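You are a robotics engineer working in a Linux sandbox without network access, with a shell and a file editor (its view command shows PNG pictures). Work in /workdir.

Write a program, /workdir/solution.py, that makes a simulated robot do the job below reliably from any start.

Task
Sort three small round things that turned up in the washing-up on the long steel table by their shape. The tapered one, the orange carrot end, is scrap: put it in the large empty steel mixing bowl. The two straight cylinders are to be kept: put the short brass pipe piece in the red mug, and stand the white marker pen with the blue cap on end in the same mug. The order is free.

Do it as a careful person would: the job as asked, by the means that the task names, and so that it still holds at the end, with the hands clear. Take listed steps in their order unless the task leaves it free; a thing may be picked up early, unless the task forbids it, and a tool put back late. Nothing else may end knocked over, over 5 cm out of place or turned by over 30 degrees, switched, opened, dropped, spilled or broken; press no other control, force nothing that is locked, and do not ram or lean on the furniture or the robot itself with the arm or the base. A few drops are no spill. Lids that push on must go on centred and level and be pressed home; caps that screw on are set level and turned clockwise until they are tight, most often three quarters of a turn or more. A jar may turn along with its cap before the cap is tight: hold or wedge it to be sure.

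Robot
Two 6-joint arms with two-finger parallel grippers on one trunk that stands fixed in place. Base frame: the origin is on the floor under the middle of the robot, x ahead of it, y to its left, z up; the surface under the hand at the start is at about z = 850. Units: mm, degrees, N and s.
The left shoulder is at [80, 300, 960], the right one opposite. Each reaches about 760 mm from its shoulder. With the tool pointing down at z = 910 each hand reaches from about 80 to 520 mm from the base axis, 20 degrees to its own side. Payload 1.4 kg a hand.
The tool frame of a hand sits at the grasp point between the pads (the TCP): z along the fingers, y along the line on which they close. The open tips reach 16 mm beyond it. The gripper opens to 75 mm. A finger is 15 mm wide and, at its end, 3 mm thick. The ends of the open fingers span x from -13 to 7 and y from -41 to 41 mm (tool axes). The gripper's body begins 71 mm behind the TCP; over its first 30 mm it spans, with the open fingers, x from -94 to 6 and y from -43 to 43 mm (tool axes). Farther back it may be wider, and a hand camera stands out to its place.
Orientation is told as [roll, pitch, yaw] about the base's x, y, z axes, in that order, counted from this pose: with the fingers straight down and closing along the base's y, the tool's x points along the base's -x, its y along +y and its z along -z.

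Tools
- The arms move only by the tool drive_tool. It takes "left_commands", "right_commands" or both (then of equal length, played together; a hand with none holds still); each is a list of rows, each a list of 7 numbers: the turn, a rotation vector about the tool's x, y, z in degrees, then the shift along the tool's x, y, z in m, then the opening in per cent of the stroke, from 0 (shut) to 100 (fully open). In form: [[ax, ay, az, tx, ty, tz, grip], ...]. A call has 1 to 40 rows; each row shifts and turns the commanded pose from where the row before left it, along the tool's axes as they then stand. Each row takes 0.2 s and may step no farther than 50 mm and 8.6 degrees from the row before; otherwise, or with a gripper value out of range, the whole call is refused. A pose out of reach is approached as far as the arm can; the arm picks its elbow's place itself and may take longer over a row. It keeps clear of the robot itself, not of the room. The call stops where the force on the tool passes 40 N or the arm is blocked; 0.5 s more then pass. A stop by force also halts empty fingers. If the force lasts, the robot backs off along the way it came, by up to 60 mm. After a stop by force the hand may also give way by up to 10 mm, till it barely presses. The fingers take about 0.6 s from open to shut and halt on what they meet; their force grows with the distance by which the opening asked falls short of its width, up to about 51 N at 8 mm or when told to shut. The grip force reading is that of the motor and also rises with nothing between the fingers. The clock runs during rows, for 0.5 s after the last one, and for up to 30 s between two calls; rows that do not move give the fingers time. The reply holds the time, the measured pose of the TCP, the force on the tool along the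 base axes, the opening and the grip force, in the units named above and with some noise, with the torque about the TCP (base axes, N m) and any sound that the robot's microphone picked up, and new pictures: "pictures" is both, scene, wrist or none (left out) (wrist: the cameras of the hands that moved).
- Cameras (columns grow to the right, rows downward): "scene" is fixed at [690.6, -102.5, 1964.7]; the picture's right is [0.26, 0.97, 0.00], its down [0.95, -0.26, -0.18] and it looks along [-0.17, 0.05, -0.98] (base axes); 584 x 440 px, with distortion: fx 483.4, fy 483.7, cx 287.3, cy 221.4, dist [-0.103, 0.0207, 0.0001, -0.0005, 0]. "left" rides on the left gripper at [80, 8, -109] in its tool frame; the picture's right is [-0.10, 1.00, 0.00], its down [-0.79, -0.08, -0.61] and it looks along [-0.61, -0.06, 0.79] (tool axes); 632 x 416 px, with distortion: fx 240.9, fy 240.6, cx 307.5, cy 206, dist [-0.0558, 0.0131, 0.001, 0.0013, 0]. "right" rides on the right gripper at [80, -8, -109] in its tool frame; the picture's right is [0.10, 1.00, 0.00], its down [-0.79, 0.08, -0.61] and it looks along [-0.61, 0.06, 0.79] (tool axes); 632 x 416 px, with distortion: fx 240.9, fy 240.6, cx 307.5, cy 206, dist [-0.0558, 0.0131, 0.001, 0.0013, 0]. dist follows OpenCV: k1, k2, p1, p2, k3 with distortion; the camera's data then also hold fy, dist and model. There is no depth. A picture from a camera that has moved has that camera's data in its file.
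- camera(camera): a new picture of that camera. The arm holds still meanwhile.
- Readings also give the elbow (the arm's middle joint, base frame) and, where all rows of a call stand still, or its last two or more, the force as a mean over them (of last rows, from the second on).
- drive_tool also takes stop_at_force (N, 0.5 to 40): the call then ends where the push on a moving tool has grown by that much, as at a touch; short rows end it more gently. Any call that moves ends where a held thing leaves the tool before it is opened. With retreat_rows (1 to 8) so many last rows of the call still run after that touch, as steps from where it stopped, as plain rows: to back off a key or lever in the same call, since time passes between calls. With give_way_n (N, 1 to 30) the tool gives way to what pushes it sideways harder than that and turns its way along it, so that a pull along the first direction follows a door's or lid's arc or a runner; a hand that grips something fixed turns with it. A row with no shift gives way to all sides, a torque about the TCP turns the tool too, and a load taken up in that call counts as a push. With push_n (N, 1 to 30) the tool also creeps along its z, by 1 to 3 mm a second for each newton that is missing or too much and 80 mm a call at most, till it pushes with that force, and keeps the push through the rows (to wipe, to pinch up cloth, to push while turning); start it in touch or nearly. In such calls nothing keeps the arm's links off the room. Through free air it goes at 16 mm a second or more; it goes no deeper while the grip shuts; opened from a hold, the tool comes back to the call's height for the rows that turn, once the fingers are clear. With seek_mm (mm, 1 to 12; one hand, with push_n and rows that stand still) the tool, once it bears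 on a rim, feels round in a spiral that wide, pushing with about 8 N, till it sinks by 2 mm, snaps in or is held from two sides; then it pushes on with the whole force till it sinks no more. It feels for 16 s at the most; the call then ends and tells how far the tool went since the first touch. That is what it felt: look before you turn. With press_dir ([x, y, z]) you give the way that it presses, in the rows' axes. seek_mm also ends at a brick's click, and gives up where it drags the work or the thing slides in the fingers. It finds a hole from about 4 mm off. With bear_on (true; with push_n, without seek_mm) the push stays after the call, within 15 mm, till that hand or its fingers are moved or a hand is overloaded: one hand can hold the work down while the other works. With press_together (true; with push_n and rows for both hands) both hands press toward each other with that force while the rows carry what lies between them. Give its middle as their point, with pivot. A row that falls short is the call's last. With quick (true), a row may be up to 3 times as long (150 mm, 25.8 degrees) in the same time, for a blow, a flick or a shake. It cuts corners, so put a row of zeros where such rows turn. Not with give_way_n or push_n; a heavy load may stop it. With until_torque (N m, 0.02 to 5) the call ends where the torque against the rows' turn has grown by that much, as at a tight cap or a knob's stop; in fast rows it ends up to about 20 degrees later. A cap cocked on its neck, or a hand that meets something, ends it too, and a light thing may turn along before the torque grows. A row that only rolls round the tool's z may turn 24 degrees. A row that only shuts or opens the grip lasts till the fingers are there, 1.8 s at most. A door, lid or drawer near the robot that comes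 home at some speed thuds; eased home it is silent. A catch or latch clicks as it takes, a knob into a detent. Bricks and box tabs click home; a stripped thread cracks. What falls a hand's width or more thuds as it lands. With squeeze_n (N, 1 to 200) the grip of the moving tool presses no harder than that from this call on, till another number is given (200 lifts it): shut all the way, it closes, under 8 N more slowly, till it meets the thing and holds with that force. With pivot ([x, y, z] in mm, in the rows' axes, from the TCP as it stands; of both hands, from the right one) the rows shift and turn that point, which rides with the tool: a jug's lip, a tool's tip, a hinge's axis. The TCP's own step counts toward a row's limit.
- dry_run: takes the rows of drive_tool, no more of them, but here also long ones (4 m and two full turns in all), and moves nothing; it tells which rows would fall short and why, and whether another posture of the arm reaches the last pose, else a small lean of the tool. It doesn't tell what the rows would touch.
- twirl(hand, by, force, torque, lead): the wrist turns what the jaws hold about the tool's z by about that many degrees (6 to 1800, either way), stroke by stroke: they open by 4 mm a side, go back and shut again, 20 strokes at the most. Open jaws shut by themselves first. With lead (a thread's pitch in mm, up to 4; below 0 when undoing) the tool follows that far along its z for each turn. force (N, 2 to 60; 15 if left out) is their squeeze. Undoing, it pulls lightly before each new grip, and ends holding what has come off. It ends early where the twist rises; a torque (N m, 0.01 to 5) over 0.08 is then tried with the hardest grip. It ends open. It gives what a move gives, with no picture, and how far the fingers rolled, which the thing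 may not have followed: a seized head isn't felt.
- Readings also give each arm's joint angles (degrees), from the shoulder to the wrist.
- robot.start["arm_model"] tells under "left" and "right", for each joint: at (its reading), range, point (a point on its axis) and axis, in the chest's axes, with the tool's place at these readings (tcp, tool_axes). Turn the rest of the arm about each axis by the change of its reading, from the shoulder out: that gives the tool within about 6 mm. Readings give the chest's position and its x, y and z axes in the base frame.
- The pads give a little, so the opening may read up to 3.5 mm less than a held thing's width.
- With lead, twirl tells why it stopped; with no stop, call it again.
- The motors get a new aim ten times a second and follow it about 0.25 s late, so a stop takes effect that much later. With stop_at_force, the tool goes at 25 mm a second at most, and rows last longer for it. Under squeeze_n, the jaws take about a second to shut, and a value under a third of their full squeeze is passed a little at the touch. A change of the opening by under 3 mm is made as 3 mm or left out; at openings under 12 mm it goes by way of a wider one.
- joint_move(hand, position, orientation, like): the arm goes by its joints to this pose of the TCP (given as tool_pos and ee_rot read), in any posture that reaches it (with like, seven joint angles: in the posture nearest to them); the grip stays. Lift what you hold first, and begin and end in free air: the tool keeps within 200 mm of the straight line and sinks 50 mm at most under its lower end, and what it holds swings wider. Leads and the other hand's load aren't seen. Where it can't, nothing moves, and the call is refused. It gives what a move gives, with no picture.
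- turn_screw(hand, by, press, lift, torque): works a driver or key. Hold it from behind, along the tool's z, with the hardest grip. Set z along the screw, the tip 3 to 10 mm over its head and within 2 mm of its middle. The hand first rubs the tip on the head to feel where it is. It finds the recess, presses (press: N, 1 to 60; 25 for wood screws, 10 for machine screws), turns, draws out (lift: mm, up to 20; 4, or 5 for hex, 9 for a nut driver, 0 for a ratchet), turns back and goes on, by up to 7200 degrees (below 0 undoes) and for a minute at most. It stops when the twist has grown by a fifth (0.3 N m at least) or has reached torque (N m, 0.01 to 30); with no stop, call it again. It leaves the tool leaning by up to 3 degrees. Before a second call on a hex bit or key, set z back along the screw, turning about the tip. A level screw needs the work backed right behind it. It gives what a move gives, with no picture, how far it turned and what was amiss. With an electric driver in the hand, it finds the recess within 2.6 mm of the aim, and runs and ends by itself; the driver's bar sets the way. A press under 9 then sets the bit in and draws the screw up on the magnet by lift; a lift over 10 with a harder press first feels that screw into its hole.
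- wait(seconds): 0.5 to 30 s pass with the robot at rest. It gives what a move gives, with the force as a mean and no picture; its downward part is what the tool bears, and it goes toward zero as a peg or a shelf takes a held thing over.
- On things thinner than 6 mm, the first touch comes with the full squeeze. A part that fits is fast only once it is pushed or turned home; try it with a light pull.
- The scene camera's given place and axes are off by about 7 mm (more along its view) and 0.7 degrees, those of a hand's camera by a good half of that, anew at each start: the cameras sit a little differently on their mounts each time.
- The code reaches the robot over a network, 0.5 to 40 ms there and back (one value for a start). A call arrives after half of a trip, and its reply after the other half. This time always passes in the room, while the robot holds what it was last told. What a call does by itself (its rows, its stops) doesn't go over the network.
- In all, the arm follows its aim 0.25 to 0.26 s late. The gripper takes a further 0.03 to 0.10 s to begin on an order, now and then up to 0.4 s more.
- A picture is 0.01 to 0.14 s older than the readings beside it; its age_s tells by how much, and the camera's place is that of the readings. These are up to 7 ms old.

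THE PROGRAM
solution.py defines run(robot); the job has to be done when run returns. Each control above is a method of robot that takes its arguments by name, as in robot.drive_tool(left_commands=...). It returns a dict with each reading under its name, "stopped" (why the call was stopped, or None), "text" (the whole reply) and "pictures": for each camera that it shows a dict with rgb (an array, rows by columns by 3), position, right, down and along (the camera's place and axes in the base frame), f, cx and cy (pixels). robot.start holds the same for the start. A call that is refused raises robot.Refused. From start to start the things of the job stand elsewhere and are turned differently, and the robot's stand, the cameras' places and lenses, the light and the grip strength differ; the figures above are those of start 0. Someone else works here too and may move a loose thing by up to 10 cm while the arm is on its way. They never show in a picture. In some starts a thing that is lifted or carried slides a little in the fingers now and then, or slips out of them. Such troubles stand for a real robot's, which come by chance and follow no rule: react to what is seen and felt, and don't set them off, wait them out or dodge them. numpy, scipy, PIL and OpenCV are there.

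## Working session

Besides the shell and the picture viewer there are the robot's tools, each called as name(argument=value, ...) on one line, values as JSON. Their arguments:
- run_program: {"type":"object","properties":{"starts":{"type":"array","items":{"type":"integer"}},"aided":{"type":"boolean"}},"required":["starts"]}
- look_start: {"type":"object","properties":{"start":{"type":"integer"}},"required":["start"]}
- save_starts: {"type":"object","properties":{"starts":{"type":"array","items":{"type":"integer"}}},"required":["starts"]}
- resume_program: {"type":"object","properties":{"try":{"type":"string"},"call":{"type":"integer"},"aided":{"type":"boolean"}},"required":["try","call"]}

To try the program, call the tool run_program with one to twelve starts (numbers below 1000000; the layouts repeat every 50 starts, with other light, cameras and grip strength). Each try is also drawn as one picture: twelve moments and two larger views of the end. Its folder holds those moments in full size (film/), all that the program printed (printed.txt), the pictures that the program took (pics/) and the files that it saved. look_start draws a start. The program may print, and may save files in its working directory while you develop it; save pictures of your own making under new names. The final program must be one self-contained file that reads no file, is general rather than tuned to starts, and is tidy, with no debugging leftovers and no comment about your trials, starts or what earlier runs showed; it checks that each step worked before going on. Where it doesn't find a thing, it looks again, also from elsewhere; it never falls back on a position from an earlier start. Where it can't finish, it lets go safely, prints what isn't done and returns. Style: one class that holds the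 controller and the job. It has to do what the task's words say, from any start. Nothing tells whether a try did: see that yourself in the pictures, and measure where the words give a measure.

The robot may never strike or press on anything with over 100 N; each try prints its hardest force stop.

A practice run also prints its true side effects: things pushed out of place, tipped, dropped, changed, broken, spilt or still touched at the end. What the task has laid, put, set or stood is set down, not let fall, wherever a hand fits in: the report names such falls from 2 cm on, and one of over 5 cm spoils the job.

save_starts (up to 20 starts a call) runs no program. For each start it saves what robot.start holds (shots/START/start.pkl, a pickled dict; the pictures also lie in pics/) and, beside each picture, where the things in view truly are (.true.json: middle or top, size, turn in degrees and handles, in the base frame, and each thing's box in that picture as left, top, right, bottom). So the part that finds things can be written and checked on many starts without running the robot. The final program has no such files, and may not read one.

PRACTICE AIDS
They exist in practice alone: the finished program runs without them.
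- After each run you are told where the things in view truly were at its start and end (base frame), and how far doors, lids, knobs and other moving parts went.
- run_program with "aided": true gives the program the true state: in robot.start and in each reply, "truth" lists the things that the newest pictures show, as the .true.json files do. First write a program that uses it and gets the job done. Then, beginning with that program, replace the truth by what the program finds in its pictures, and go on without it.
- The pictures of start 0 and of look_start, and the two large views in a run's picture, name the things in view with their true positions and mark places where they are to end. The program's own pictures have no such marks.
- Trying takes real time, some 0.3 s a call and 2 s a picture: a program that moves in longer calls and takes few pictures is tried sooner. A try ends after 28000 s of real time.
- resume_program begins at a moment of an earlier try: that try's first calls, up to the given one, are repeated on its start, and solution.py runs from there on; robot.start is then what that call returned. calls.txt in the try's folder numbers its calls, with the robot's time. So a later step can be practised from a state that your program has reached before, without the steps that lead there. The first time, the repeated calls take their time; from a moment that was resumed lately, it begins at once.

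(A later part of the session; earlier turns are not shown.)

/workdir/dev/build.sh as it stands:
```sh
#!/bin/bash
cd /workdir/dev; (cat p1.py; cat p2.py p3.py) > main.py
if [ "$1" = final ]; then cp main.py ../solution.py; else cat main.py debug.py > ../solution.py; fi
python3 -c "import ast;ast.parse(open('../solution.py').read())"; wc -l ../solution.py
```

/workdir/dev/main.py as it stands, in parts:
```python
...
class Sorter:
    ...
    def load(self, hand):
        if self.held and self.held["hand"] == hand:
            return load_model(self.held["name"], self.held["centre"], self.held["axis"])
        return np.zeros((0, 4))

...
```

run_program(starts=[40,41,42,43,44,45,46,47,48,49], aided=false)

```text
start 40: the program ran to its end; ended at 548 s after 250 calls; force stops 0; side effects: none; picture: runs/035_start40/film.png
truly, at the start (base frame, mm): carrot end middle [490.0, -23.0, 867.0], turned -79.0 degrees; large mixing bowl middle [558.0, -275.0, 908.0], turned -90.0 degrees; brass nipple middle [461.0, 179.0, 870.0], turned -19.0 degrees; mug middle [624.0, 63.0, 896.0], turned -130.0 degrees; marker pen middle [546.0, 321.0, 859.0], turned -19.0 degrees; stemmed glass middle [715.0, -455.0, 918.0], turned -90.0 degrees; brass stand middle [762.0, -195.0, 970.0], turned -82.0 degrees; long tongs middle [494.0, -627.0, 863.0], turned -77.0 degrees; teaspoon middle [815.0, -341.0, 971.0], turned -86.0 degrees; table spoon middle [820.0, -305.0, 1000.0], turned -110.0 degrees; serving spoon middle [687.0, -549.0, 1004.0], turned 99.0 degrees; table fork middle [820.0, -316.0, 986.0], turned -96.0 degrees; tongs arm middle [543.0, -640.0, 860.0], turned to -0.0 degrees (shut 0.0, open 14.0); serving spoon middle [650.0, -572.0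, 993.0], turned 136.0 degrees; table fork middle [811.0, -352.0, 1004.0], turned -68.0 degrees; griddle turner middle [573.0, -645.0, 996.0], turned -75.0 degrees
truly, at the end (base frame, mm): carrot end middle [559.0, -278.0, 871.0], turned -85.0 degrees; large mixing bowl middle [558.0, -275.0, 908.0], turned -90.0 degrees; brass nipple middle [642.0, 67.0, 877.0], turned 56.0 degrees; mug middle [624.0, 63.0, 896.0], turned -130.0 degrees; marker pen middle [618.0, 88.0, 924.0], turned 99.0 degrees; griddle turner middle [573.0, -645.0, 996.0], turned -75.0 degrees; serving spoon middle [634.0, -607.0, 1000.0], turned 119.0 degrees; serving spoon middle [650.0, -572.0, 993.0], turned 136.0 degrees; serving spoon middle [658.0, -634.0, 997.0], turned 92.0 degrees; serving spoon middle [687.0, -549.0, 1004.0], turned 99.0 degrees; long tongs middle [494.0, -627.0, 863.0], turned -77.0 degrees; tongs arm middle [543.0, -640.0, 860.0], turned to -0.0 degrees (shut 0.0, open 14.0); serving spoon middle [699.0, -575.0, 983.0], turned 75.0 degrees; serving spoon middle [685.0, -657.0, 1000.0], turned -66.0 degrees; serving spoon middle [722.0, -644.0, 996.0], turned -10.0 degrees; tall steel pot middle [691.0, -599.0, 950.0], turned -90.0 degrees
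truly, parts that move: tongs arm turns from 0 (shut) to 14 (open) degrees: -0 at the start, -0 to -0 on the way, -0 at the end; sanitiser spray trigger turns from 0 (shut) to 20 (open) degrees: -0 at the start, -0 to -0 on the way, -0 at the end
Setback: the pipe has moved
Setback: a move of the left arm ended early (stopped in row 4 (left hand): the held thing left the tool; the commanded pose is now the measured one)
Setback: a move of the left arm ended early (stopped in row 20 (left hand): the held thing left the tool; the commanded pose is now the measured one)

start 41: the program ran to its end; ended at 479 s after 220 calls; force stops 0; side effects: none; picture: runs/035_start41/film.png
truly, at the start (base frame, mm): carrot end middle [635.0, -50.0, 867.0], turned -115.0 degrees; large mixing bowl middle [608.0, -275.0, 908.0], turned -90.0 degrees; brass nipple middle [575.0, 75.0, 870.0], turned 57.0 degrees; mug middle [673.0, 72.0, 896.0], turned -119.0 degrees; marker pen middle [678.0, 172.0, 859.0], turned -175.0 degrees; sanitiser spray middle [600.0, 620.0, 985.0], turned 0.0 degrees; long tongs middle [544.0, -627.0, 863.0], turned -77.0 degrees; tongs arm middle [593.0, -640.0, 860.0], turned to -0.0 degrees (shut 0.0, open 14.0)
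truly, at the end (base frame, mm): carrot end middle [659.0, -260.0, 871.0], turned -101.0 degrees; large mixing bowl middle [608.0, -275.0, 908.0], turned -90.0 degrees; brass nipple middle [697.0, 80.0, 877.0], turned 108.0 degrees; mug middle [675.0, 70.0, 896.0], turned -118.0 degrees; marker pen middle [665.0, 95.0, 924.0], turned -90.0 degrees; griddle turner middle [623.0, -645.0, 996.0], turned -75.0 degrees; sanitiser spray middle [600.0, 620.0, 985.0], turned 0.0 degrees; serving spoon middle [684.0, -607.0, 1000.0], turned 119.0 degrees; serving spoon middle [700.0, -572.0, 993.0], turned 136.0 degrees; long tongs middle [544.0, -627.0, 863.0], turned -77.0 degrees; serving spoon middle [708.0, -634.0, 997.0], turned 92.0 degrees; serving spoon middle [737.0, -549.0, 1004.0], turned 99.0 degrees; tongs arm middle [593.0, -640.0, 860.0], turned to -0.0 degrees (shut 0.0, open 14.0); serving spoon middle [749.0, -575.0, 983.0], turned 75.0 degrees; serving spoon middle [735.0, -657.0, 1000.0], turned -65.0 degrees; tall steel pot middle [741.0, -599.0, 950.0], turned -90.0 degrees
truly, parts that move: tongs arm turns from 0 (shut) to 14 (open) degrees: -0 at the start, -0 to -0 on the way, -0 at the end; sanitiser spray trigger turns from 0 (shut) to 20 (open) degrees: -0 at the start, -0 to -0 on the way, -0 at the end

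start 42: the program ran to its end; ended at 379 s after 176 calls; force stops 0; side effects: none; picture: runs/035_start42/film.png
truly, at the start (base frame, mm): carrot end middle [614.0, 0.0, 867.0], turned -100.0 degrees; large mixing bowl middle [608.0, -225.0, 908.0], turned -90.0 degrees; brass nipple middle [517.0, 111.0, 870.0], turned -9.0 degrees; mug middle [671.0, 112.0, 896.0], turned -162.0 degrees; marker pen middle [622.0, 312.0, 859.0], turned -56.0 degrees; long tongs middle [544.0, -577.0, 863.0], turned -77.0 degrees; tongs arm middle [593.0, -590.0, 860.0], turned to -0.0 degrees (shut 0.0, open 14.0); sanitiser spray middle [600.0, 670.0, 985.0], turned 0.0 degrees; griddle turner middle [623.0, -595.0, 996.0], turned -75.0 degrees
truly, at the end (base frame, mm): carrot end middle [650.0, -205.0, 871.0], turned -81.0 degrees; large mixing bowl middle [608.0, -225.0, 908.0], turned -90.0 degrees; brass nipple middle [702.0, 108.0, 877.0], turned 43.0 degrees; mug middle [672.0, 112.0, 896.0], turned -161.0 degrees; marker pen middle [672.0, 127.0, 923.0], turned 3.0 degrees; griddle turner middle [623.0, -595.0, 996.0], turned -75.0 degrees; serving spoon middle [684.0, -557.0, 1000.0], turned 119.0 degrees; long tongs middle [544.0, -577.0, 863.0], turned -77.0 degrees; serving spoon middle [700.0, -522.0, 993.0], turned 136.0 degrees; serving spoon middle [708.0, -584.0, 997.0], turned 92.0 degrees; tongs arm middle [593.0, -590.0, 860.0], turned to -0.0 degrees (shut 0.0, open 14.0); serving spoon middle [737.0, -499.0, 1004.0], turned 99.0 degrees; serving spoon middle [735.0, -607.0, 1000.0], turned -66.0 degrees; serving spoon middle [749.0, -525.0, 983.0], turned 75.0 degrees; table fork middle [617.0, -815.0, 970.0], turned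 103.0 degrees; serving spoon middle [677.0, -717.0, 1014.0], turned -77.0 degrees
truly, parts that move: tongs arm turns from 0 (shut) to 14 (open) degrees: -0 at the start, -0 to -0 on the way, -0 at the end; sanitiser spray trigger turns from 0 (shut) to 20 (open) degrees: -0 at the start, -0 to -0 on the way, -0 at the end

start 43: the program ran to its end; ended at 446 s after 207 calls; force stops 0; side effects: none; picture: runs/035_start43/film.png
truly, at the start (base frame, mm): carrot end middle [547.0, 38.0, 867.0], turned 176.0 degrees; large mixing bowl middle [558.0, -225.0, 908.0], turned -90.0 degrees; brass nipple middle [488.0, 166.0, 870.0], turned -123.0 degrees; mug middle [630.0, 82.0, 896.0], turned 85.0 degrees; marker pen middle [594.0, 361.0, 859.0], turned 9.0 degrees; long tongs middle [494.0, -577.0, 863.0], turned -77.0 degrees; tongs arm middle [543.0, -590.0, 860.0], turned to -0.0 degrees (shut 0.0, open 14.0); griddle turner middle [573.0, -595.0, 996.0], turned -75.0 degrees; sanitiser spray middle [550.0, 670.0, 985.0], turned 0.0 degrees; serving spoon middle [650.0, -522.0, 993.0], turned 136.0 degrees; serving spoon middle [634.0, -557.0, 1000.0], turned 119.0 degrees; stemmed glass middle [715.0, -405.0, 918.0], turned -90.0 degrees; serving spoon middle [687.0, -499.0, 1004.0], turned 99.0 degrees; tall steel pot middle [691.0, -549.0, 950.0], turned -90.0 degrees; serving spoon middle [658.0, -584.0, 997.0], turned 92.0 degrees
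truly, at the end (base frame, mm): carrot end middle [556.0, -227.0, 871.0], turned -171.0 degrees; large mixing bowl middle [558.0, -225.0, 908.0], turned -90.0 degrees; brass nipple middle [640.0, 61.0, 877.0], turned -70.0 degrees; mug middle [628.0, 83.0, 896.0], turned 85.0 degrees; marker pen middle [607.0, 71.0, 924.0], turned 120.0 degrees; griddle turner middle [573.0, -595.0, 996.0], turned -75.0 degrees; serving spoon middle [634.0, -557.0, 1000.0], turned 119.0 degrees; serving spoon middle [650.0, -522.0, 993.0], turned 136.0 degrees; serving spoon middle [658.0, -584.0, 997.0], turned 92.0 degrees; long tongs middle [494.0, -577.0, 863.0], turned -77.0 degrees; serving spoon middle [687.0, -499.0, 1004.0], turned 99.0 degrees; tongs arm middle [543.0, -590.0, 860.0], turned to -0.0 degrees (shut 0.0, open 14.0); serving spoon middle [685.0, -607.0, 1000.0], turned -66.0 degrees; serving spoon middle [699.0, -525.0, 983.0], turned 75.0 degrees; serving spoon middle [722.0, -594.0, 996.0], turned -10.0 degrees; table fork middle [567.0, -815.0, 970.0], turned 103.0 degrees
truly, parts that move: tongs arm turns from 0 (shut) to 14 (open) degrees: -0 at the start, -0 to -0 on the way, -0 at the end; sanitiser spray trigger turns from 0 (shut) to 20 (open) degrees: -0 at the start, -0 to -0 on the way, -0 at the end

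start 44: the program ran to its end; ended at 360 s after 174 calls; force stops 0; side effects: none; picture: runs/035_start44/film.png
truly, at the start (base frame, mm): carrot end middle [522.0, 56.0, 867.0], turned 108.0 degrees; large mixing bowl middle [608.0, -275.0, 908.0], turned -90.0 degrees; brass nipple middle [591.0, 24.0, 870.0], turned 153.0 degrees; mug middle [680.0, 153.0, 896.0], turned 69.0 degrees; marker pen middle [576.0, 205.0, 859.0], turned -107.0 degrees; sanitiser spray middle [600.0, 620.0, 985.0], turned 0.0 degrees; long tongs middle [544.0, -627.0, 863.0], turned -77.0 degrees; tongs arm middle [593.0, -640.0, 860.0], turned to -0.0 degrees (shut 0.0, open 14.0)
truly, at the end (base frame, mm): carrot end middle [610.0, -278.0, 871.0], turned 90.0 degrees; large mixing bowl middle [608.0, -275.0, 908.0], turned -90.0 degrees; brass nipple middle [691.0, 135.0, 877.0], turned -151.0 degrees; mug middle [682.0, 152.0, 896.0], turned 70.0 degrees; marker pen middle [658.0, 132.0, 924.0], turned -27.0 degrees; griddle turner middle [623.0, -645.0, 996.0], turned -75.0 degrees; serving spoon middle [684.0, -607.0, 1000.0], turned 119.0 degrees; serving spoon middle [700.0, -572.0, 993.0], turned 136.0 degrees; long tongs middle [544.0, -627.0, 863.0], turned -77.0 degrees; serving spoon middle [708.0, -634.0, 997.0], turned 92.0 degrees; serving spoon middle [737.0, -549.0, 1004.0], turned 99.0 degrees; tongs arm middle [593.0, -640.0, 860.0], turned to -0.0 degrees (shut 0.0, open 14.0); serving spoon middle [749.0, -575.0, 983.0], turned 75.0 degrees; serving spoon middle [735.0, -657.0, 1000.0], turned -66.0 degrees; tall steel pot middle [741.0, -599.0, 950.0], turned -90.0 degrees; serving spoon middle [772.0, -644.0, 996.0], turned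 -10.0 degrees
truly, parts that move: tongs arm turns from 0 (shut) to 14 (open) degrees: -0 at the start, -0 to -0 on the way, -0 at the end; sanitiser spray trigger turns from 0 (shut) to 20 (open) degrees: -0 at the start, -0 to -0 on the way, -0 at the end

start 45: the program ran to its end; ended at 369 s after 181 calls; force stops 0; side effects: none; picture: runs/035_start45/film.png
truly, at the start (base frame, mm): carrot end middle [466.0, -14.0, 867.0], turned 4.0 degrees; large mixing bowl middle [558.0, -275.0, 908.0], turned -90.0 degrees; brass nipple middle [607.0, -4.0, 870.0], turned 84.0 degrees; mug middle [614.0, 145.0, 896.0], turned 168.0 degrees; marker pen middle [516.0, 291.0, 859.0], turned 103.0 degrees; stemmed glass middle [715.0, -455.0, 918.0], turned -90.0 degrees; brass stand middle [762.0, -195.0, 970.0], turned -82.0 degrees; teaspoon middle [815.0, -341.0, 971.0], turned -86.0 degrees; table spoon middle [820.0, -305.0, 1000.0], turned -110.0 degrees; long tongs middle [494.0, -627.0, 863.0], turned -77.0 degrees; serving spoon middle [687.0, -549.0, 1004.0], turned 99.0 degrees; table fork middle [820.0, -316.0, 986.0], turned -96.0 degrees; serving spoon middle [650.0, -572.0, 993.0], turned 136.0 degrees; tongs arm middle [543.0, -640.0, 860.0], turned to -0.0 degrees (shut 0.0, open 14.0); table fork middle [811.0, -352.0, 1004.0], turned -68.0 degrees; table spoon middle [827.0, -348.0, 959.0], turned -65.0 degrees
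truly, at the end (base frame, mm): carrot end middle [554.0, -277.0, 871.0], turned 4.0 degrees; large mixing bowl middle [558.0, -275.0, 908.0], turned -90.0 degrees; brass nipple middle [612.0, 98.0, 877.0], turned 88.0 degrees; mug middle [583.0, 106.0, 896.0], turned 172.0 degrees; marker pen middle [584.0, 117.0, 924.0], turned -6.0 degrees; griddle turner middle [573.0, -645.0, 996.0], turned -75.0 degrees; serving spoon middle [634.0, -607.0, 1000.0], turned 119.0 degrees; serving spoon middle [650.0, -572.0, 993.0], turned 136.0 degrees; serving spoon middle [658.0, -634.0, 997.0], turned 92.0 degrees; serving spoon middle [687.0, -549.0, 1004.0], turned 99.0 degrees; long tongs middle [494.0, -627.0, 863.0], turned -77.0 degrees; tongs arm middle [543.0, -640.0, 860.0], turned to -0.0 degrees (shut 0.0, open 14.0); serving spoon middle [699.0, -575.0, 983.0], turned 75.0 degrees; serving spoon middle [685.0, -657.0, 1000.0], turned -65.0 degrees; tall steel pot middle [691.0, -599.0, 950.0], turned -90.0 degrees; serving spoon middle [722.0, -644.0, 996.0], turned -10.0 degrees
truly, parts that move: tongs arm turns from 0 (shut) to 14 (open) degrees: -0 at the start, -0 to -0 on the way, -0 at the end; sanitiser spray trigger turns from 0 (shut) to 20 (open) degrees: -0 at the start, -0 to -0 on the way, -0 at the end

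start 46: the program ran to its end; ended at 380 s after 178 calls; force stops 0; side effects: none; picture: runs/035_start46/film.png
truly, at the start (base frame, mm): carrot end middle [515.0, 20.0, 867.0], turned -27.0 degrees; large mixing bowl middle [558.0, -225.0, 908.0], turned -90.0 degrees; brass nipple middle [480.0, 165.0, 870.0], turned 16.0 degrees; mug middle [636.0, 103.0, 896.0], turned 100.0 degrees; marker pen middle [608.0, 246.0, 859.0], turned 75.0 degrees; long tongs middle [494.0, -577.0, 863.0], turned -77.0 degrees; tongs arm middle [543.0, -590.0, 860.0], turned to -0.0 degrees (shut 0.0, open 14.0); griddle turner middle [573.0, -595.0, 996.0], turned -75.0 degrees; serving spoon middle [650.0, -522.0, 993.0], turned 136.0 degrees; sanitiser spray middle [550.0, 670.0, 985.0], turned 0.0 degrees; serving spoon middle [634.0, -557.0, 1000.0], turned 119.0 degrees; stemmed glass middle [715.0, -405.0, 918.0], turned -90.0 degrees; serving spoon middle [687.0, -499.0, 1004.0], turned 99.0 degrees; tall steel pot middle [691.0, -549.0, 950.0], turned -90.0 degrees
truly, at the end (base frame, mm): carrot end middle [550.0, -223.0, 871.0], turned -39.0 degrees; large mixing bowl middle [558.0, -225.0, 908.0], turned -90.0 degrees; brass nipple middle [648.0, 75.0, 877.0], turned 36.0 degrees; mug middle [636.0, 103.0, 896.0], turned 100.0 degrees; marker pen middle [629.0, 103.0, 924.0], turned 33.0 degrees; griddle turner middle [573.0, -595.0, 996.0], turned -75.0 degrees; serving spoon middle [634.0, -557.0, 1000.0], turned 119.0 degrees; serving spoon middle [650.0, -522.0, 993.0], turned 136.0 degrees; sanitiser spray middle [550.0, 670.0, 985.0], turned 0.0 degrees; serving spoon middle [658.0, -584.0, 997.0], turned 92.0 degrees;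 long tongs middle [494.0, -577.0, 863.0], turned -77.0 degrees; serving spoon middle [687.0, -499.0, 1004.0], turned 99.0 degrees; tongs arm middle [543.0, -590.0, 860.0], turned to -0.0 degrees (shut 0.0, open 14.0); serving spoon middle [685.0, -607.0, 1000.0], turned -66.0 degrees; serving spoon middle [699.0, -525.0, 983.0], turned 75.0 degrees; serving spoon middle [722.0, -594.0, 996.0], turned -10.0 degrees
truly, parts that move: tongs arm turns from 0 (shut) to 14 (open) degrees: -0 at the start, -0 to -0 on the way, -0 at the end; sanitiser spray trigger turns from 0 (shut) to 20 (open) degrees: -0 at the start, -0 to -0 on the way, -0 at the end

start 47: the program ran to its end; ended at 375 s after 176 calls; force stops 0; side effects: none; picture: runs/035_start47/film.png
truly, at the start (base frame, mm): carrot end middle [568.0, -6.0, 867.0], turned -23.0 degrees; large mixing bowl middle [558.0, -275.0, 908.0], turned -90.0 degrees; brass nipple middle [475.0, -30.0, 870.0], turned 166.0 degrees; mug middle [609.0, 100.0, 896.0], turned -178.0 degrees; marker pen middle [503.0, 197.0, 859.0], turned -101.0 degrees; stemmed glass middle [715.0, -455.0, 918.0], turned -90.0 degrees; brass stand middle [762.0, -195.0, 970.0], turned -82.0 degrees; teaspoon middle [815.0, -341.0, 971.0], turned -86.0 degrees; long tongs middle [494.0, -627.0, 863.0], turned -77.0 degrees; table spoon middle [820.0, -305.0, 1000.0], turned -110.0 degrees; table fork middle [820.0, -316.0, 986.0], turned -96.0 degrees; serving spoon middle [687.0, -549.0, 1004.0], turned 99.0 degrees; serving spoon middle [650.0, -572.0, 993.0], turned 136.0 degrees; tongs arm middle [543.0, -640.0, 860.0], turned to -0.0 degrees (shut 0.0, open 14.0); table fork middle [811.0, -352.0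, 1004.0], turned -68.0 degrees; table spoon middle [827.0, -348.0, 959.0], turned -65.0 degrees
truly, at the end (base frame, mm): carrot end middle [553.0, -273.0, 871.0], turned -10.0 degrees; large mixing bowl middle [558.0, -275.0, 908.0], turned -90.0 degrees; brass nipple middle [638.0, 93.0, 877.0], turned -139.0 degrees; mug middle [609.0, 99.0, 896.0], turned -179.0 degrees; marker pen middle [605.0, 95.0, 924.0], turned -26.0 degrees; griddle turner middle [573.0, -645.0, 996.0], turned -75.0 degrees; sanitiser spray middle [550.0, 620.0, 985.0], turned 0.0 degrees; serving spoon middle [634.0, -607.0, 1000.0], turned 119.0 degrees; serving spoon middle [650.0, -572.0, 993.0], turned 136.0 degrees; serving spoon middle [658.0, -634.0, 997.0], turned 92.0 degrees; serving spoon middle [687.0, -549.0, 1004.0], turned 99.0 degrees; long tongs middle [494.0, -627.0, 863.0], turned -77.0 degrees; tongs arm middle [543.0, -640.0, 860.0], turned to -0.0 degrees (shut 0.0, open 14.0); serving spoon middle [699.0, -575.0, 983.0], turned 75.0 degrees; serving spoon middle [685.0, -657.0, 1000.0], turned -66.0 degrees; serving spoon middle [722.0, -644.0, 996.0], turned -10.0 degrees
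truly, parts that move: tongs arm turns from 0 (shut) to 14 (open) degrees: -0 at the start, -0 to -0 on the way, -0 at the end; sanitiser spray trigger turns from 0 (shut) to 20 (open) degrees: -0 at the start, -0 to -0 on the way, -0 at the end

start 48: the program ran to its end; ended at 380 s after 180 calls; force stops 0; side effects: none; picture: runs/035_start48/film.png
truly, at the start (base frame, mm): carrot end middle [509.0, 115.0, 867.0], turned -50.0 degrees; large mixing bowl middle [558.0, -225.0, 908.0], turned -90.0 degrees; brass nipple middle [539.0, 248.0, 870.0], turned 101.0 degrees; mug middle [633.0, 205.0, 896.0], turned 117.0 degrees; marker pen middle [593.0, 350.0, 859.0], turned 150.0 degrees; long tongs middle [494.0, -577.0, 863.0], turned -77.0 degrees; tongs arm middle [543.0, -590.0, 860.0], turned to -0.0 degrees (shut 0.0, open 14.0); griddle turner middle [573.0, -595.0, 996.0], turned -75.0 degrees; serving spoon middle [650.0, -522.0, 993.0], turned 136.0 degrees; sanitiser spray middle [550.0, 670.0, 985.0], turned 0.0 degrees; serving spoon middle [634.0, -557.0, 1000.0], turned 119.0 degrees; stemmed glass middle [715.0, -405.0, 918.0], turned -90.0 degrees; serving spoon middle [687.0, -499.0, 1004.0], turned 99.0 degrees; sanitiser spray trigger middle [513.0, 670.0, 1075.0], turned to -0.0 degrees (shut 0.0, open 20.0); tall steel pot middle [691.0, -549.0, 950.0], turned -90.0 degrees; serving spoon middle [658.0, -584.0, 997.0], turned 92.0 degrees
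truly, at the end (base frame, mm): carrot end middle [549.0, -221.0, 871.0], turned -89.0 degrees; large mixing bowl middle [558.0, -225.0, 908.0], turned -90.0 degrees; brass nipple middle [655.0, 189.0, 877.0], turned 156.0 degrees; mug middle [633.0, 204.0, 896.0], turned 120.0 degrees; marker pen middle [622.0, 196.0, 924.0], turned -20.0 degrees; sanitiser spray trigger middle [513.0, 670.0, 1075.0], turned to -0.0 degrees (shut 0.0, open 20.0); griddle turner middle [573.0, -595.0, 996.0], turned -75.0 degrees; serving spoon middle [634.0, -557.0, 1000.0], turned 119.0 degrees; serving spoon middle [650.0, -522.0, 993.0], turned 136.0 degrees; serving spoon middle [658.0, -584.0, 997.0], turned 92.0 degrees; long tongs middle [494.0, -577.0, 863.0], turned -77.0 degrees; sanitiser spray middle [550.0, 670.0, 985.0], turned 0.0 degrees; serving spoon middle [687.0, -499.0, 1004.0], turned 99.0 degrees; tongs arm middle [543.0, -590.0, 860.0], turned to -0.0 degrees (shut 0.0, open 14.0); serving spoon middle [685.0, -607.0, 1000.0], turned -66.0 degrees; serving spoon middle [699.0, -525.0, 983.0], turned 75.0 degrees
truly, parts that move: tongs arm turns from 0 (shut) to 14 (open) degrees: -0 at the start, -0 to -0 on the way, -0 at the end; sanitiser spray trigger turns from 0 (shut) to 20 (open) degrees: -0 at the start, -0 to -0 on the way, -0 at the end

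start 49: the program ran to its end; ended at 433 s after 240 calls; force stops 0; side effects: none; picture: runs/035_start49/film.png
truly, at the start (base frame, mm): carrot end middle [478.0, -5.0, 867.0], turned 28.0 degrees; large mixing bowl middle [558.0, -325.0, 908.0], turned -90.0 degrees; brass nipple middle [529.0, 41.0, 870.0], turned -100.0 degrees; mug middle [617.0, -30.0, 896.0], turned -69.0 degrees; marker pen middle [611.0, 202.0, 859.0], turned 150.0 degrees; brass stand middle [762.0, -245.0, 970.0], turned -82.0 degrees; stemmed glass middle [715.0, -505.0, 918.0], turned -90.0 degrees; sanitiser spray middle [550.0, 570.0, 985.0], turned 0.0 degrees; table spoon middle [820.0, -355.0, 1000.0], turned -110.0 degrees; table fork middle [820.0, -366.0, 986.0], turned -96.0 degrees; teaspoon middle [815.0, -391.0, 971.0], turned -86.0 degrees; table fork middle [811.0, -402.0, 1004.0], turned -68.0 degrees; table spoon middle [827.0, -398.0, 959.0], turned -65.0 degrees; serving spoon middle [687.0, -599.0, 1004.0], turned 99.0 degrees; teaspoon middle [829.0, -411.0, 990.0], turned -63.0 degrees; teaspoon middle [847.0, -378.0, 1005.0], turned 86.0 degrees
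truly, at the end (base frame, mm): carrot end middle [555.0, -320.0, 871.0], turned 5.0 degrees; large mixing bowl middle [558.0, -325.0, 908.0], turned -90.0 degrees; brass nipple middle [601.0, -7.0, 877.0], turned -59.0 degrees; mug middle [596.0, -29.0, 896.0], turned -64.0 degrees; marker pen middle [570.0, -21.0, 924.0], turned 140.0 degrees; sanitiser spray middle [550.0, 570.0, 985.0], turned 0.0 degrees; griddle turner middle [573.0, -695.0, 996.0], turned -75.0 degrees; serving spoon middle [634.0, -657.0, 1000.0], turned 119.0 degrees; serving spoon middle [650.0, -622.0, 993.0], turned 136.0 degrees; serving spoon middle [687.0, -599.0, 1004.0], turned 99.0 degrees; serving spoon middle [658.0, -684.0, 997.0], turned 92.0 degrees; long tongs middle [494.0, -677.0, 863.0], turned -77.0 degrees; serving spoon middle [699.0, -625.0, 983.0], turned 75.0 degrees; tongs arm middle [543.0, -690.0, 860.0], turned to -0.0 degrees (shut 0.0, open 14.0); serving spoon middle [685.0, -707.0, 1000.0], turned -66.0 degrees; serving spoon middle [722.0, -694.0, 996.0], turned -10.0 degrees
truly, parts that move: tongs arm turns from 0 (shut) to 14 (open) degrees: -0 at the start, -0 to -0 on the way, -0 at the end; sanitiser spray trigger turns from 0 (shut) to 20 (open) degrees: -0 at the start, -0 to -0 on the way, -0 at the end
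Setback: the pen doesn't get to its place
```

```bash
cd /workdir/dev && cat > /tmp/ends.py <<'EOF'
import sys,glob,json,cv2,numpy as np
ims=[]
for d in sys.argv[1:]:
    f=sorted(glob.glob(f'../runs/{d}/pics/*_scene.png'))[-1]; im=cv2.imread(f); c=json.load(open(f[:-4]+'.json'))
    R=np.array([c['right'],c['down'],c['along']]); p=R@(np.array([590,-100,880])-c['position']); u=p[:2]/p[2]*c['f']+[c['cx'],c['cy']]
    s=330*c['f']/p[2]; a=np.arctan2((R@[0,1,0])[1],(R@[0,1,0])[0])
    M=cv2.getRotationMatrix2D(tuple(u),np.degrees(a),320/s); M[:,2]+=np.array([310,140])-u
    o=cv2.warpAffine(im,M,(640,280),flags=cv2.INTER_CUBIC); cv2.putText(o,d[4:],(5,20),0,.7,(0,255,255),2); ims.append(o)
while len(ims)%3: ims.append(ims[0]*0)
cv2.imwrite('m1.png',np.vstack([np.hstack(ims[i:i+3]) for i in range(0,len(ims),3)]))
EOF
python3 /tmp/ends.py $(cd ../runs; ls -d 035_*); ls ../runs/035_start49/pics | grep png | tr '\n' ' '; echo; ls ../runs/035_start45/pics | grep png | tr '\n' ' '; head -c 600 ../runs/035_start45/calls.txt
```

```text
000_left.png 000_right.png 000_scene.png 024_scene.png 026_right.png 028_right.png 032_right.png 038_left.png 041_left.png 045_left.png 050_scene.png 057_right.png 061_right.png 064_right.png 070_right.png 074_right.png 075_scene.png 080_right.png 081_scene.png 100_scene.png 106_right.png 112_right.png 116_right.png 123_right.png 127_right.png 131_right.png 145_scene.png 151_left.png 155_left.png 158_left.png 166_left.png 171_right.png 175_left.png 176_right.png 181_left.png 182_right.png 187_left.png 188_right.png 195_left.png 196_right.png 200_left.png 201_right.png 206_left.png 207_right.png 214_left.png 215_right.png 218_right.png 219_scene.png 222_right.png 225_left.png 226_right.png 232_left.png 233_right.png 240_left.png 241_right.png 245_left.png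 246_right.png 253_left.png 254_right.png 261_right.png 273_scene.png 
000_left.png 000_right.png 000_scene.png 024_scene.png 026_right.png 028_right.png 032_right.png 039_left.png 041_left.png 045_left.png 050_scene.png 058_right.png 061_right.png 065_right.png 071_right.png 075_right.png 076_scene.png 082_right.png 083_scene.png 101_scene.png 107_left.png 110_left.png 116_left.png 126_left.png 131_left.png 132_scene.png 136_left.png 140_left.png 154_scene.png 160_left.png 163_left.png 168_left.png 175_left.png 180_right.png 185_left.png 186_right.png 191_left.png 192_right.png 197_right.png 211_scene.png 1 2.3 s drive_tool
2 3.7 s drive_tool
3 5.0 s drive_tool
4 6.4 s drive_tool
5 7.7 s drive_tool
6 9.2 s drive_tool
7 10.6 s drive_tool
8 11.9 s drive_tool
9 13.2 s drive_tool
10 14.6 s drive_tool
11 15.9 s drive_tool
12 17.3 s drive_tool
13 18.6 s drive_tool
14 19.9 s drive_tool
15 26.3 s drive_tool
16 27.1 s joint_move
17 35.5 s drive_tool
18 36.3 s joint_move
19 36.3 s camera
20 38.8 s drive_tool
21 38.8 s camera
22 40.2 s drive_tool
23 40.3 s camera
24 49.9 s drive_tool
25 53.8 s drive_tool
26 53.8 s camera
27 63.7 s drive_tool
28 67.4 s drive_tool
29 68.2 s joint_move
30 69.7 s drive_tool
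3
```

View /workdir/dev/m1.png

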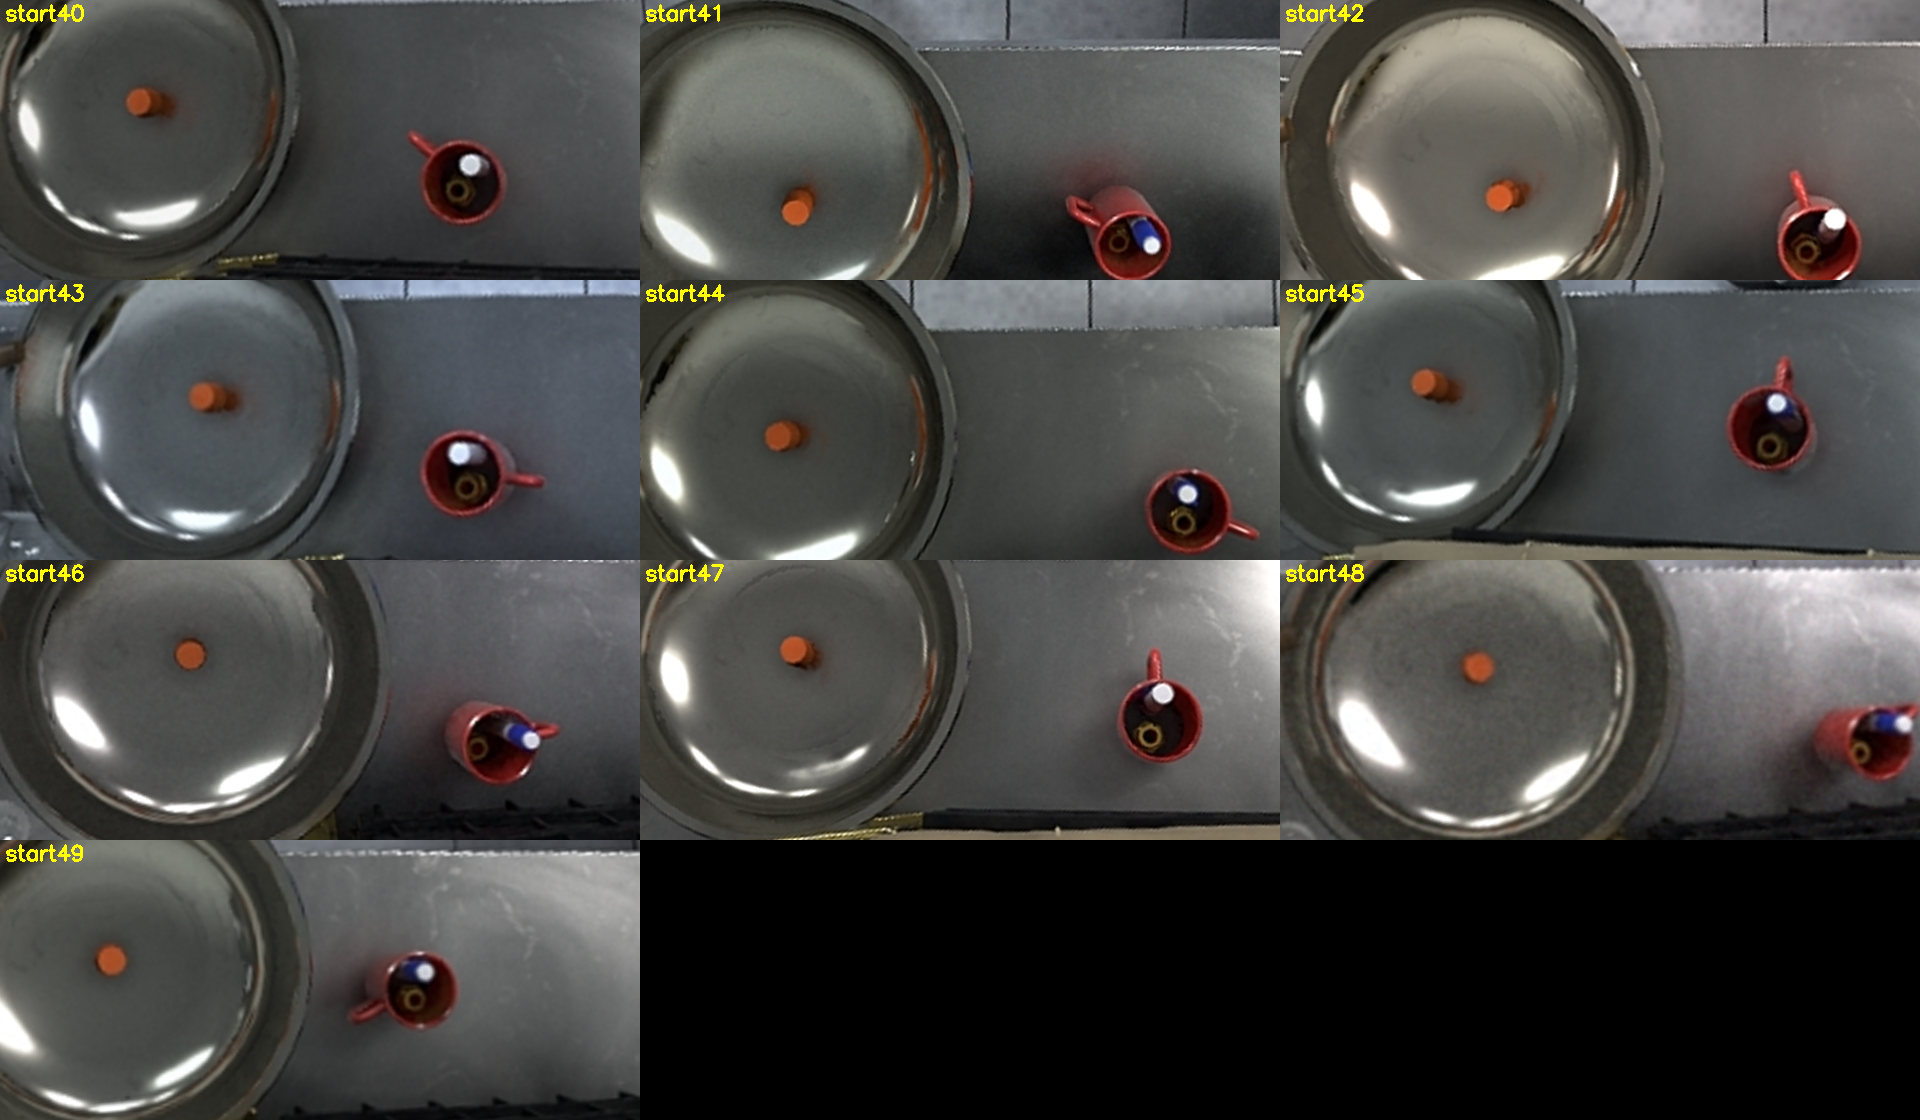

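```bash
cd /workdir/dev && cat > /tmp/seq.py <<'EOF'
import sys,glob,json,cv2,numpy as np
def crop(d,n,P,size):
    f=glob.glob(f'../runs/{d}/pics/{n:03d}_*.png')[0]; im=cv2.imread(f); c=json.load(open(f[:-4]+'.json'))
    R=np.array([c['right'],c['down'],c['along']]); p=R@(np.array(P)-c['position']); u=p[:2]/p[2]*c['f']+[c['cx'],c['cy']]
    s=size*c['f']/p[2]; M=cv2.getRotationMatrix2D(tuple(u),0 if 'scene' in f else 180,240/s); M[:,2]+=np.array([120,140])-u
    o=cv2.warpAffine(im,M,(240,280),flags=cv2.INTER_CUBIC); o=(255*(o/255.)**.8).astype(np.uint8); cv2.putText(o,d[9:]+':'+f.split('/')[-1][:-4],(5,20),0,.55,(0,255,255),2); return o
ims=[crop('035_start49',n,[605,-20,945],190) for n in (176,182,188,196,201,207,215,218,226,233,241,246,254,261)]+[crop('035_start49',n,[605,-20,900],200) for n in (145,219)]
ims+=[crop('035_start45',n,[600,120,900],260) for n in (0,101,126,131,132,136,154,211)]
cv2.imwrite('m1.png',np.vstack([np.hstack(ims[i:i+8]) for i in range(0,len(ims),8)]))
EOF
python3 /tmp/seq.py
```

```text
(no output)
```

View /workdir/dev/m1.png

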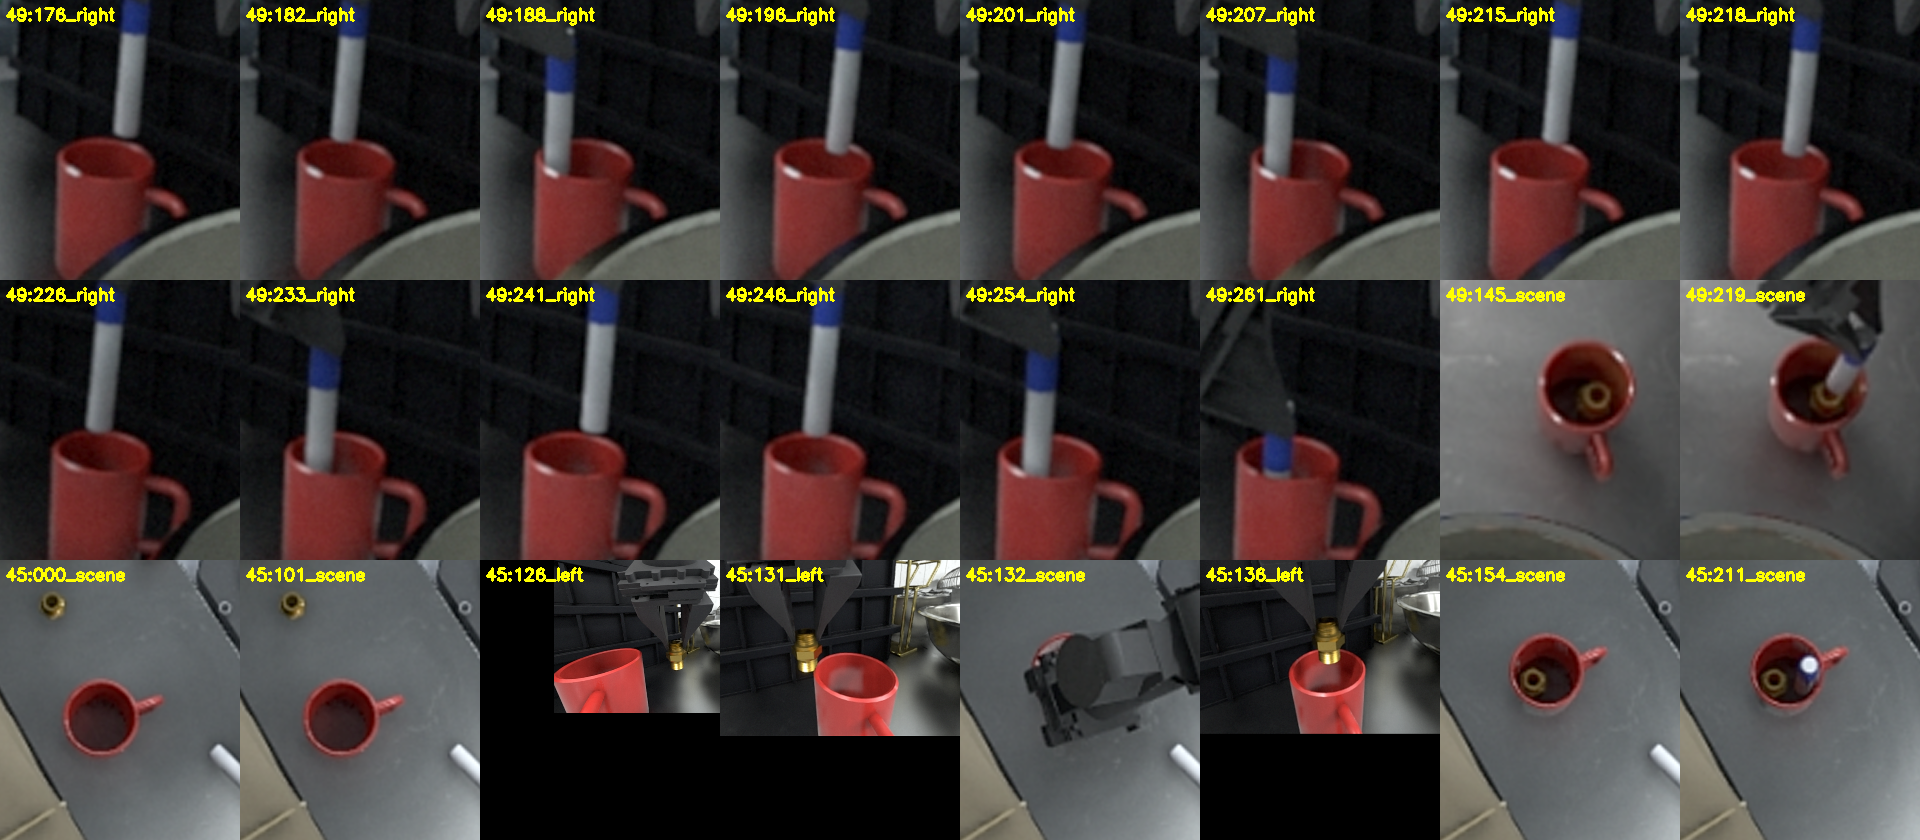

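```bash
cd /workdir/dev && cp ../solution.py final_v8.py && ./build.sh
```

```text
1771 ../solution.py
```

run_program(starts=[49], aided=true)

```text
start 49: the program ran to its end; ended at 434 s after 233 calls; force stops 0; side effects: none; picture: runs/036_start49/film.png
truly, at the start (base frame, mm): carrot end middle [478.0, -5.0, 867.0], turned 28.0 degrees; large mixing bowl middle [558.0, -325.0, 908.0], turned -90.0 degrees; brass nipple middle [529.0, 41.0, 870.0], turned -100.0 degrees; mug middle [617.0, -30.0, 896.0], turned -69.0 degrees; marker pen middle [611.0, 202.0, 859.0], turned 150.0 degrees; brass stand middle [762.0, -245.0, 970.0], turned -82.0 degrees; stemmed glass middle [715.0, -505.0, 918.0], turned -90.0 degrees; sanitiser spray middle [550.0, 570.0, 985.0], turned 0.0 degrees; table spoon middle [820.0, -355.0, 1000.0], turned -110.0 degrees; table fork middle [820.0, -366.0, 986.0], turned -96.0 degrees; teaspoon middle [815.0, -391.0, 971.0], turned -86.0 degrees; table fork middle [811.0, -402.0, 1004.0], turned -68.0 degrees; table spoon middle [827.0, -398.0, 959.0], turned -65.0 degrees; serving spoon middle [687.0, -599.0, 1004.0], turned 99.0 degrees; teaspoon middle [829.0, -411.0, 990.0], turned -63.0 degrees; teaspoon middle [847.0, -378.0, 1005.0], turned 86.0 degrees
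truly, at the end (base frame, mm): carrot end middle [556.0, -317.0, 871.0], turned -1.0 degrees; large mixing bowl middle [558.0, -325.0, 908.0], turned -90.0 degrees; brass nipple middle [619.0, -7.0, 877.0], turned -60.0 degrees; mug middle [613.0, -29.0, 896.0], turned -68.0 degrees; marker pen middle [589.0, -11.0, 923.0], turned 117.0 degrees; sanitiser spray middle [550.0, 570.0, 985.0], turned 0.0 degrees; griddle turner middle [573.0, -695.0, 996.0], turned -75.0 degrees; serving spoon middle [634.0, -657.0, 1000.0], turned 119.0 degrees; serving spoon middle [650.0, -622.0, 993.0], turned 136.0 degrees; serving spoon middle [687.0, -599.0, 1004.0], turned 99.0 degrees; serving spoon middle [658.0, -684.0, 997.0], turned 92.0 degrees; long tongs middle [494.0, -677.0, 863.0], turned -77.0 degrees; serving spoon middle [699.0, -625.0, 983.0], turned 75.0 degrees; tongs arm middle [543.0, -690.0, 860.0], turned to -0.0 degrees (shut 0.0, open 14.0); serving spoon middle [685.0, -707.0, 1000.0], turned -66.0 degrees; serving spoon middle [722.0, -694.0, 996.0], turned -10.0 degrees
truly, parts that move: tongs arm turns from 0 (shut) to 14 (open) degrees: -0 at the start, -0 to -0 on the way, -0 at the end; sanitiser spray trigger turns from 0 (shut) to 20 (open) degrees: -0 at the start, -0 to -0 on the way, -0 at the end
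["Setback: the pen doesn't get to its place"]
```

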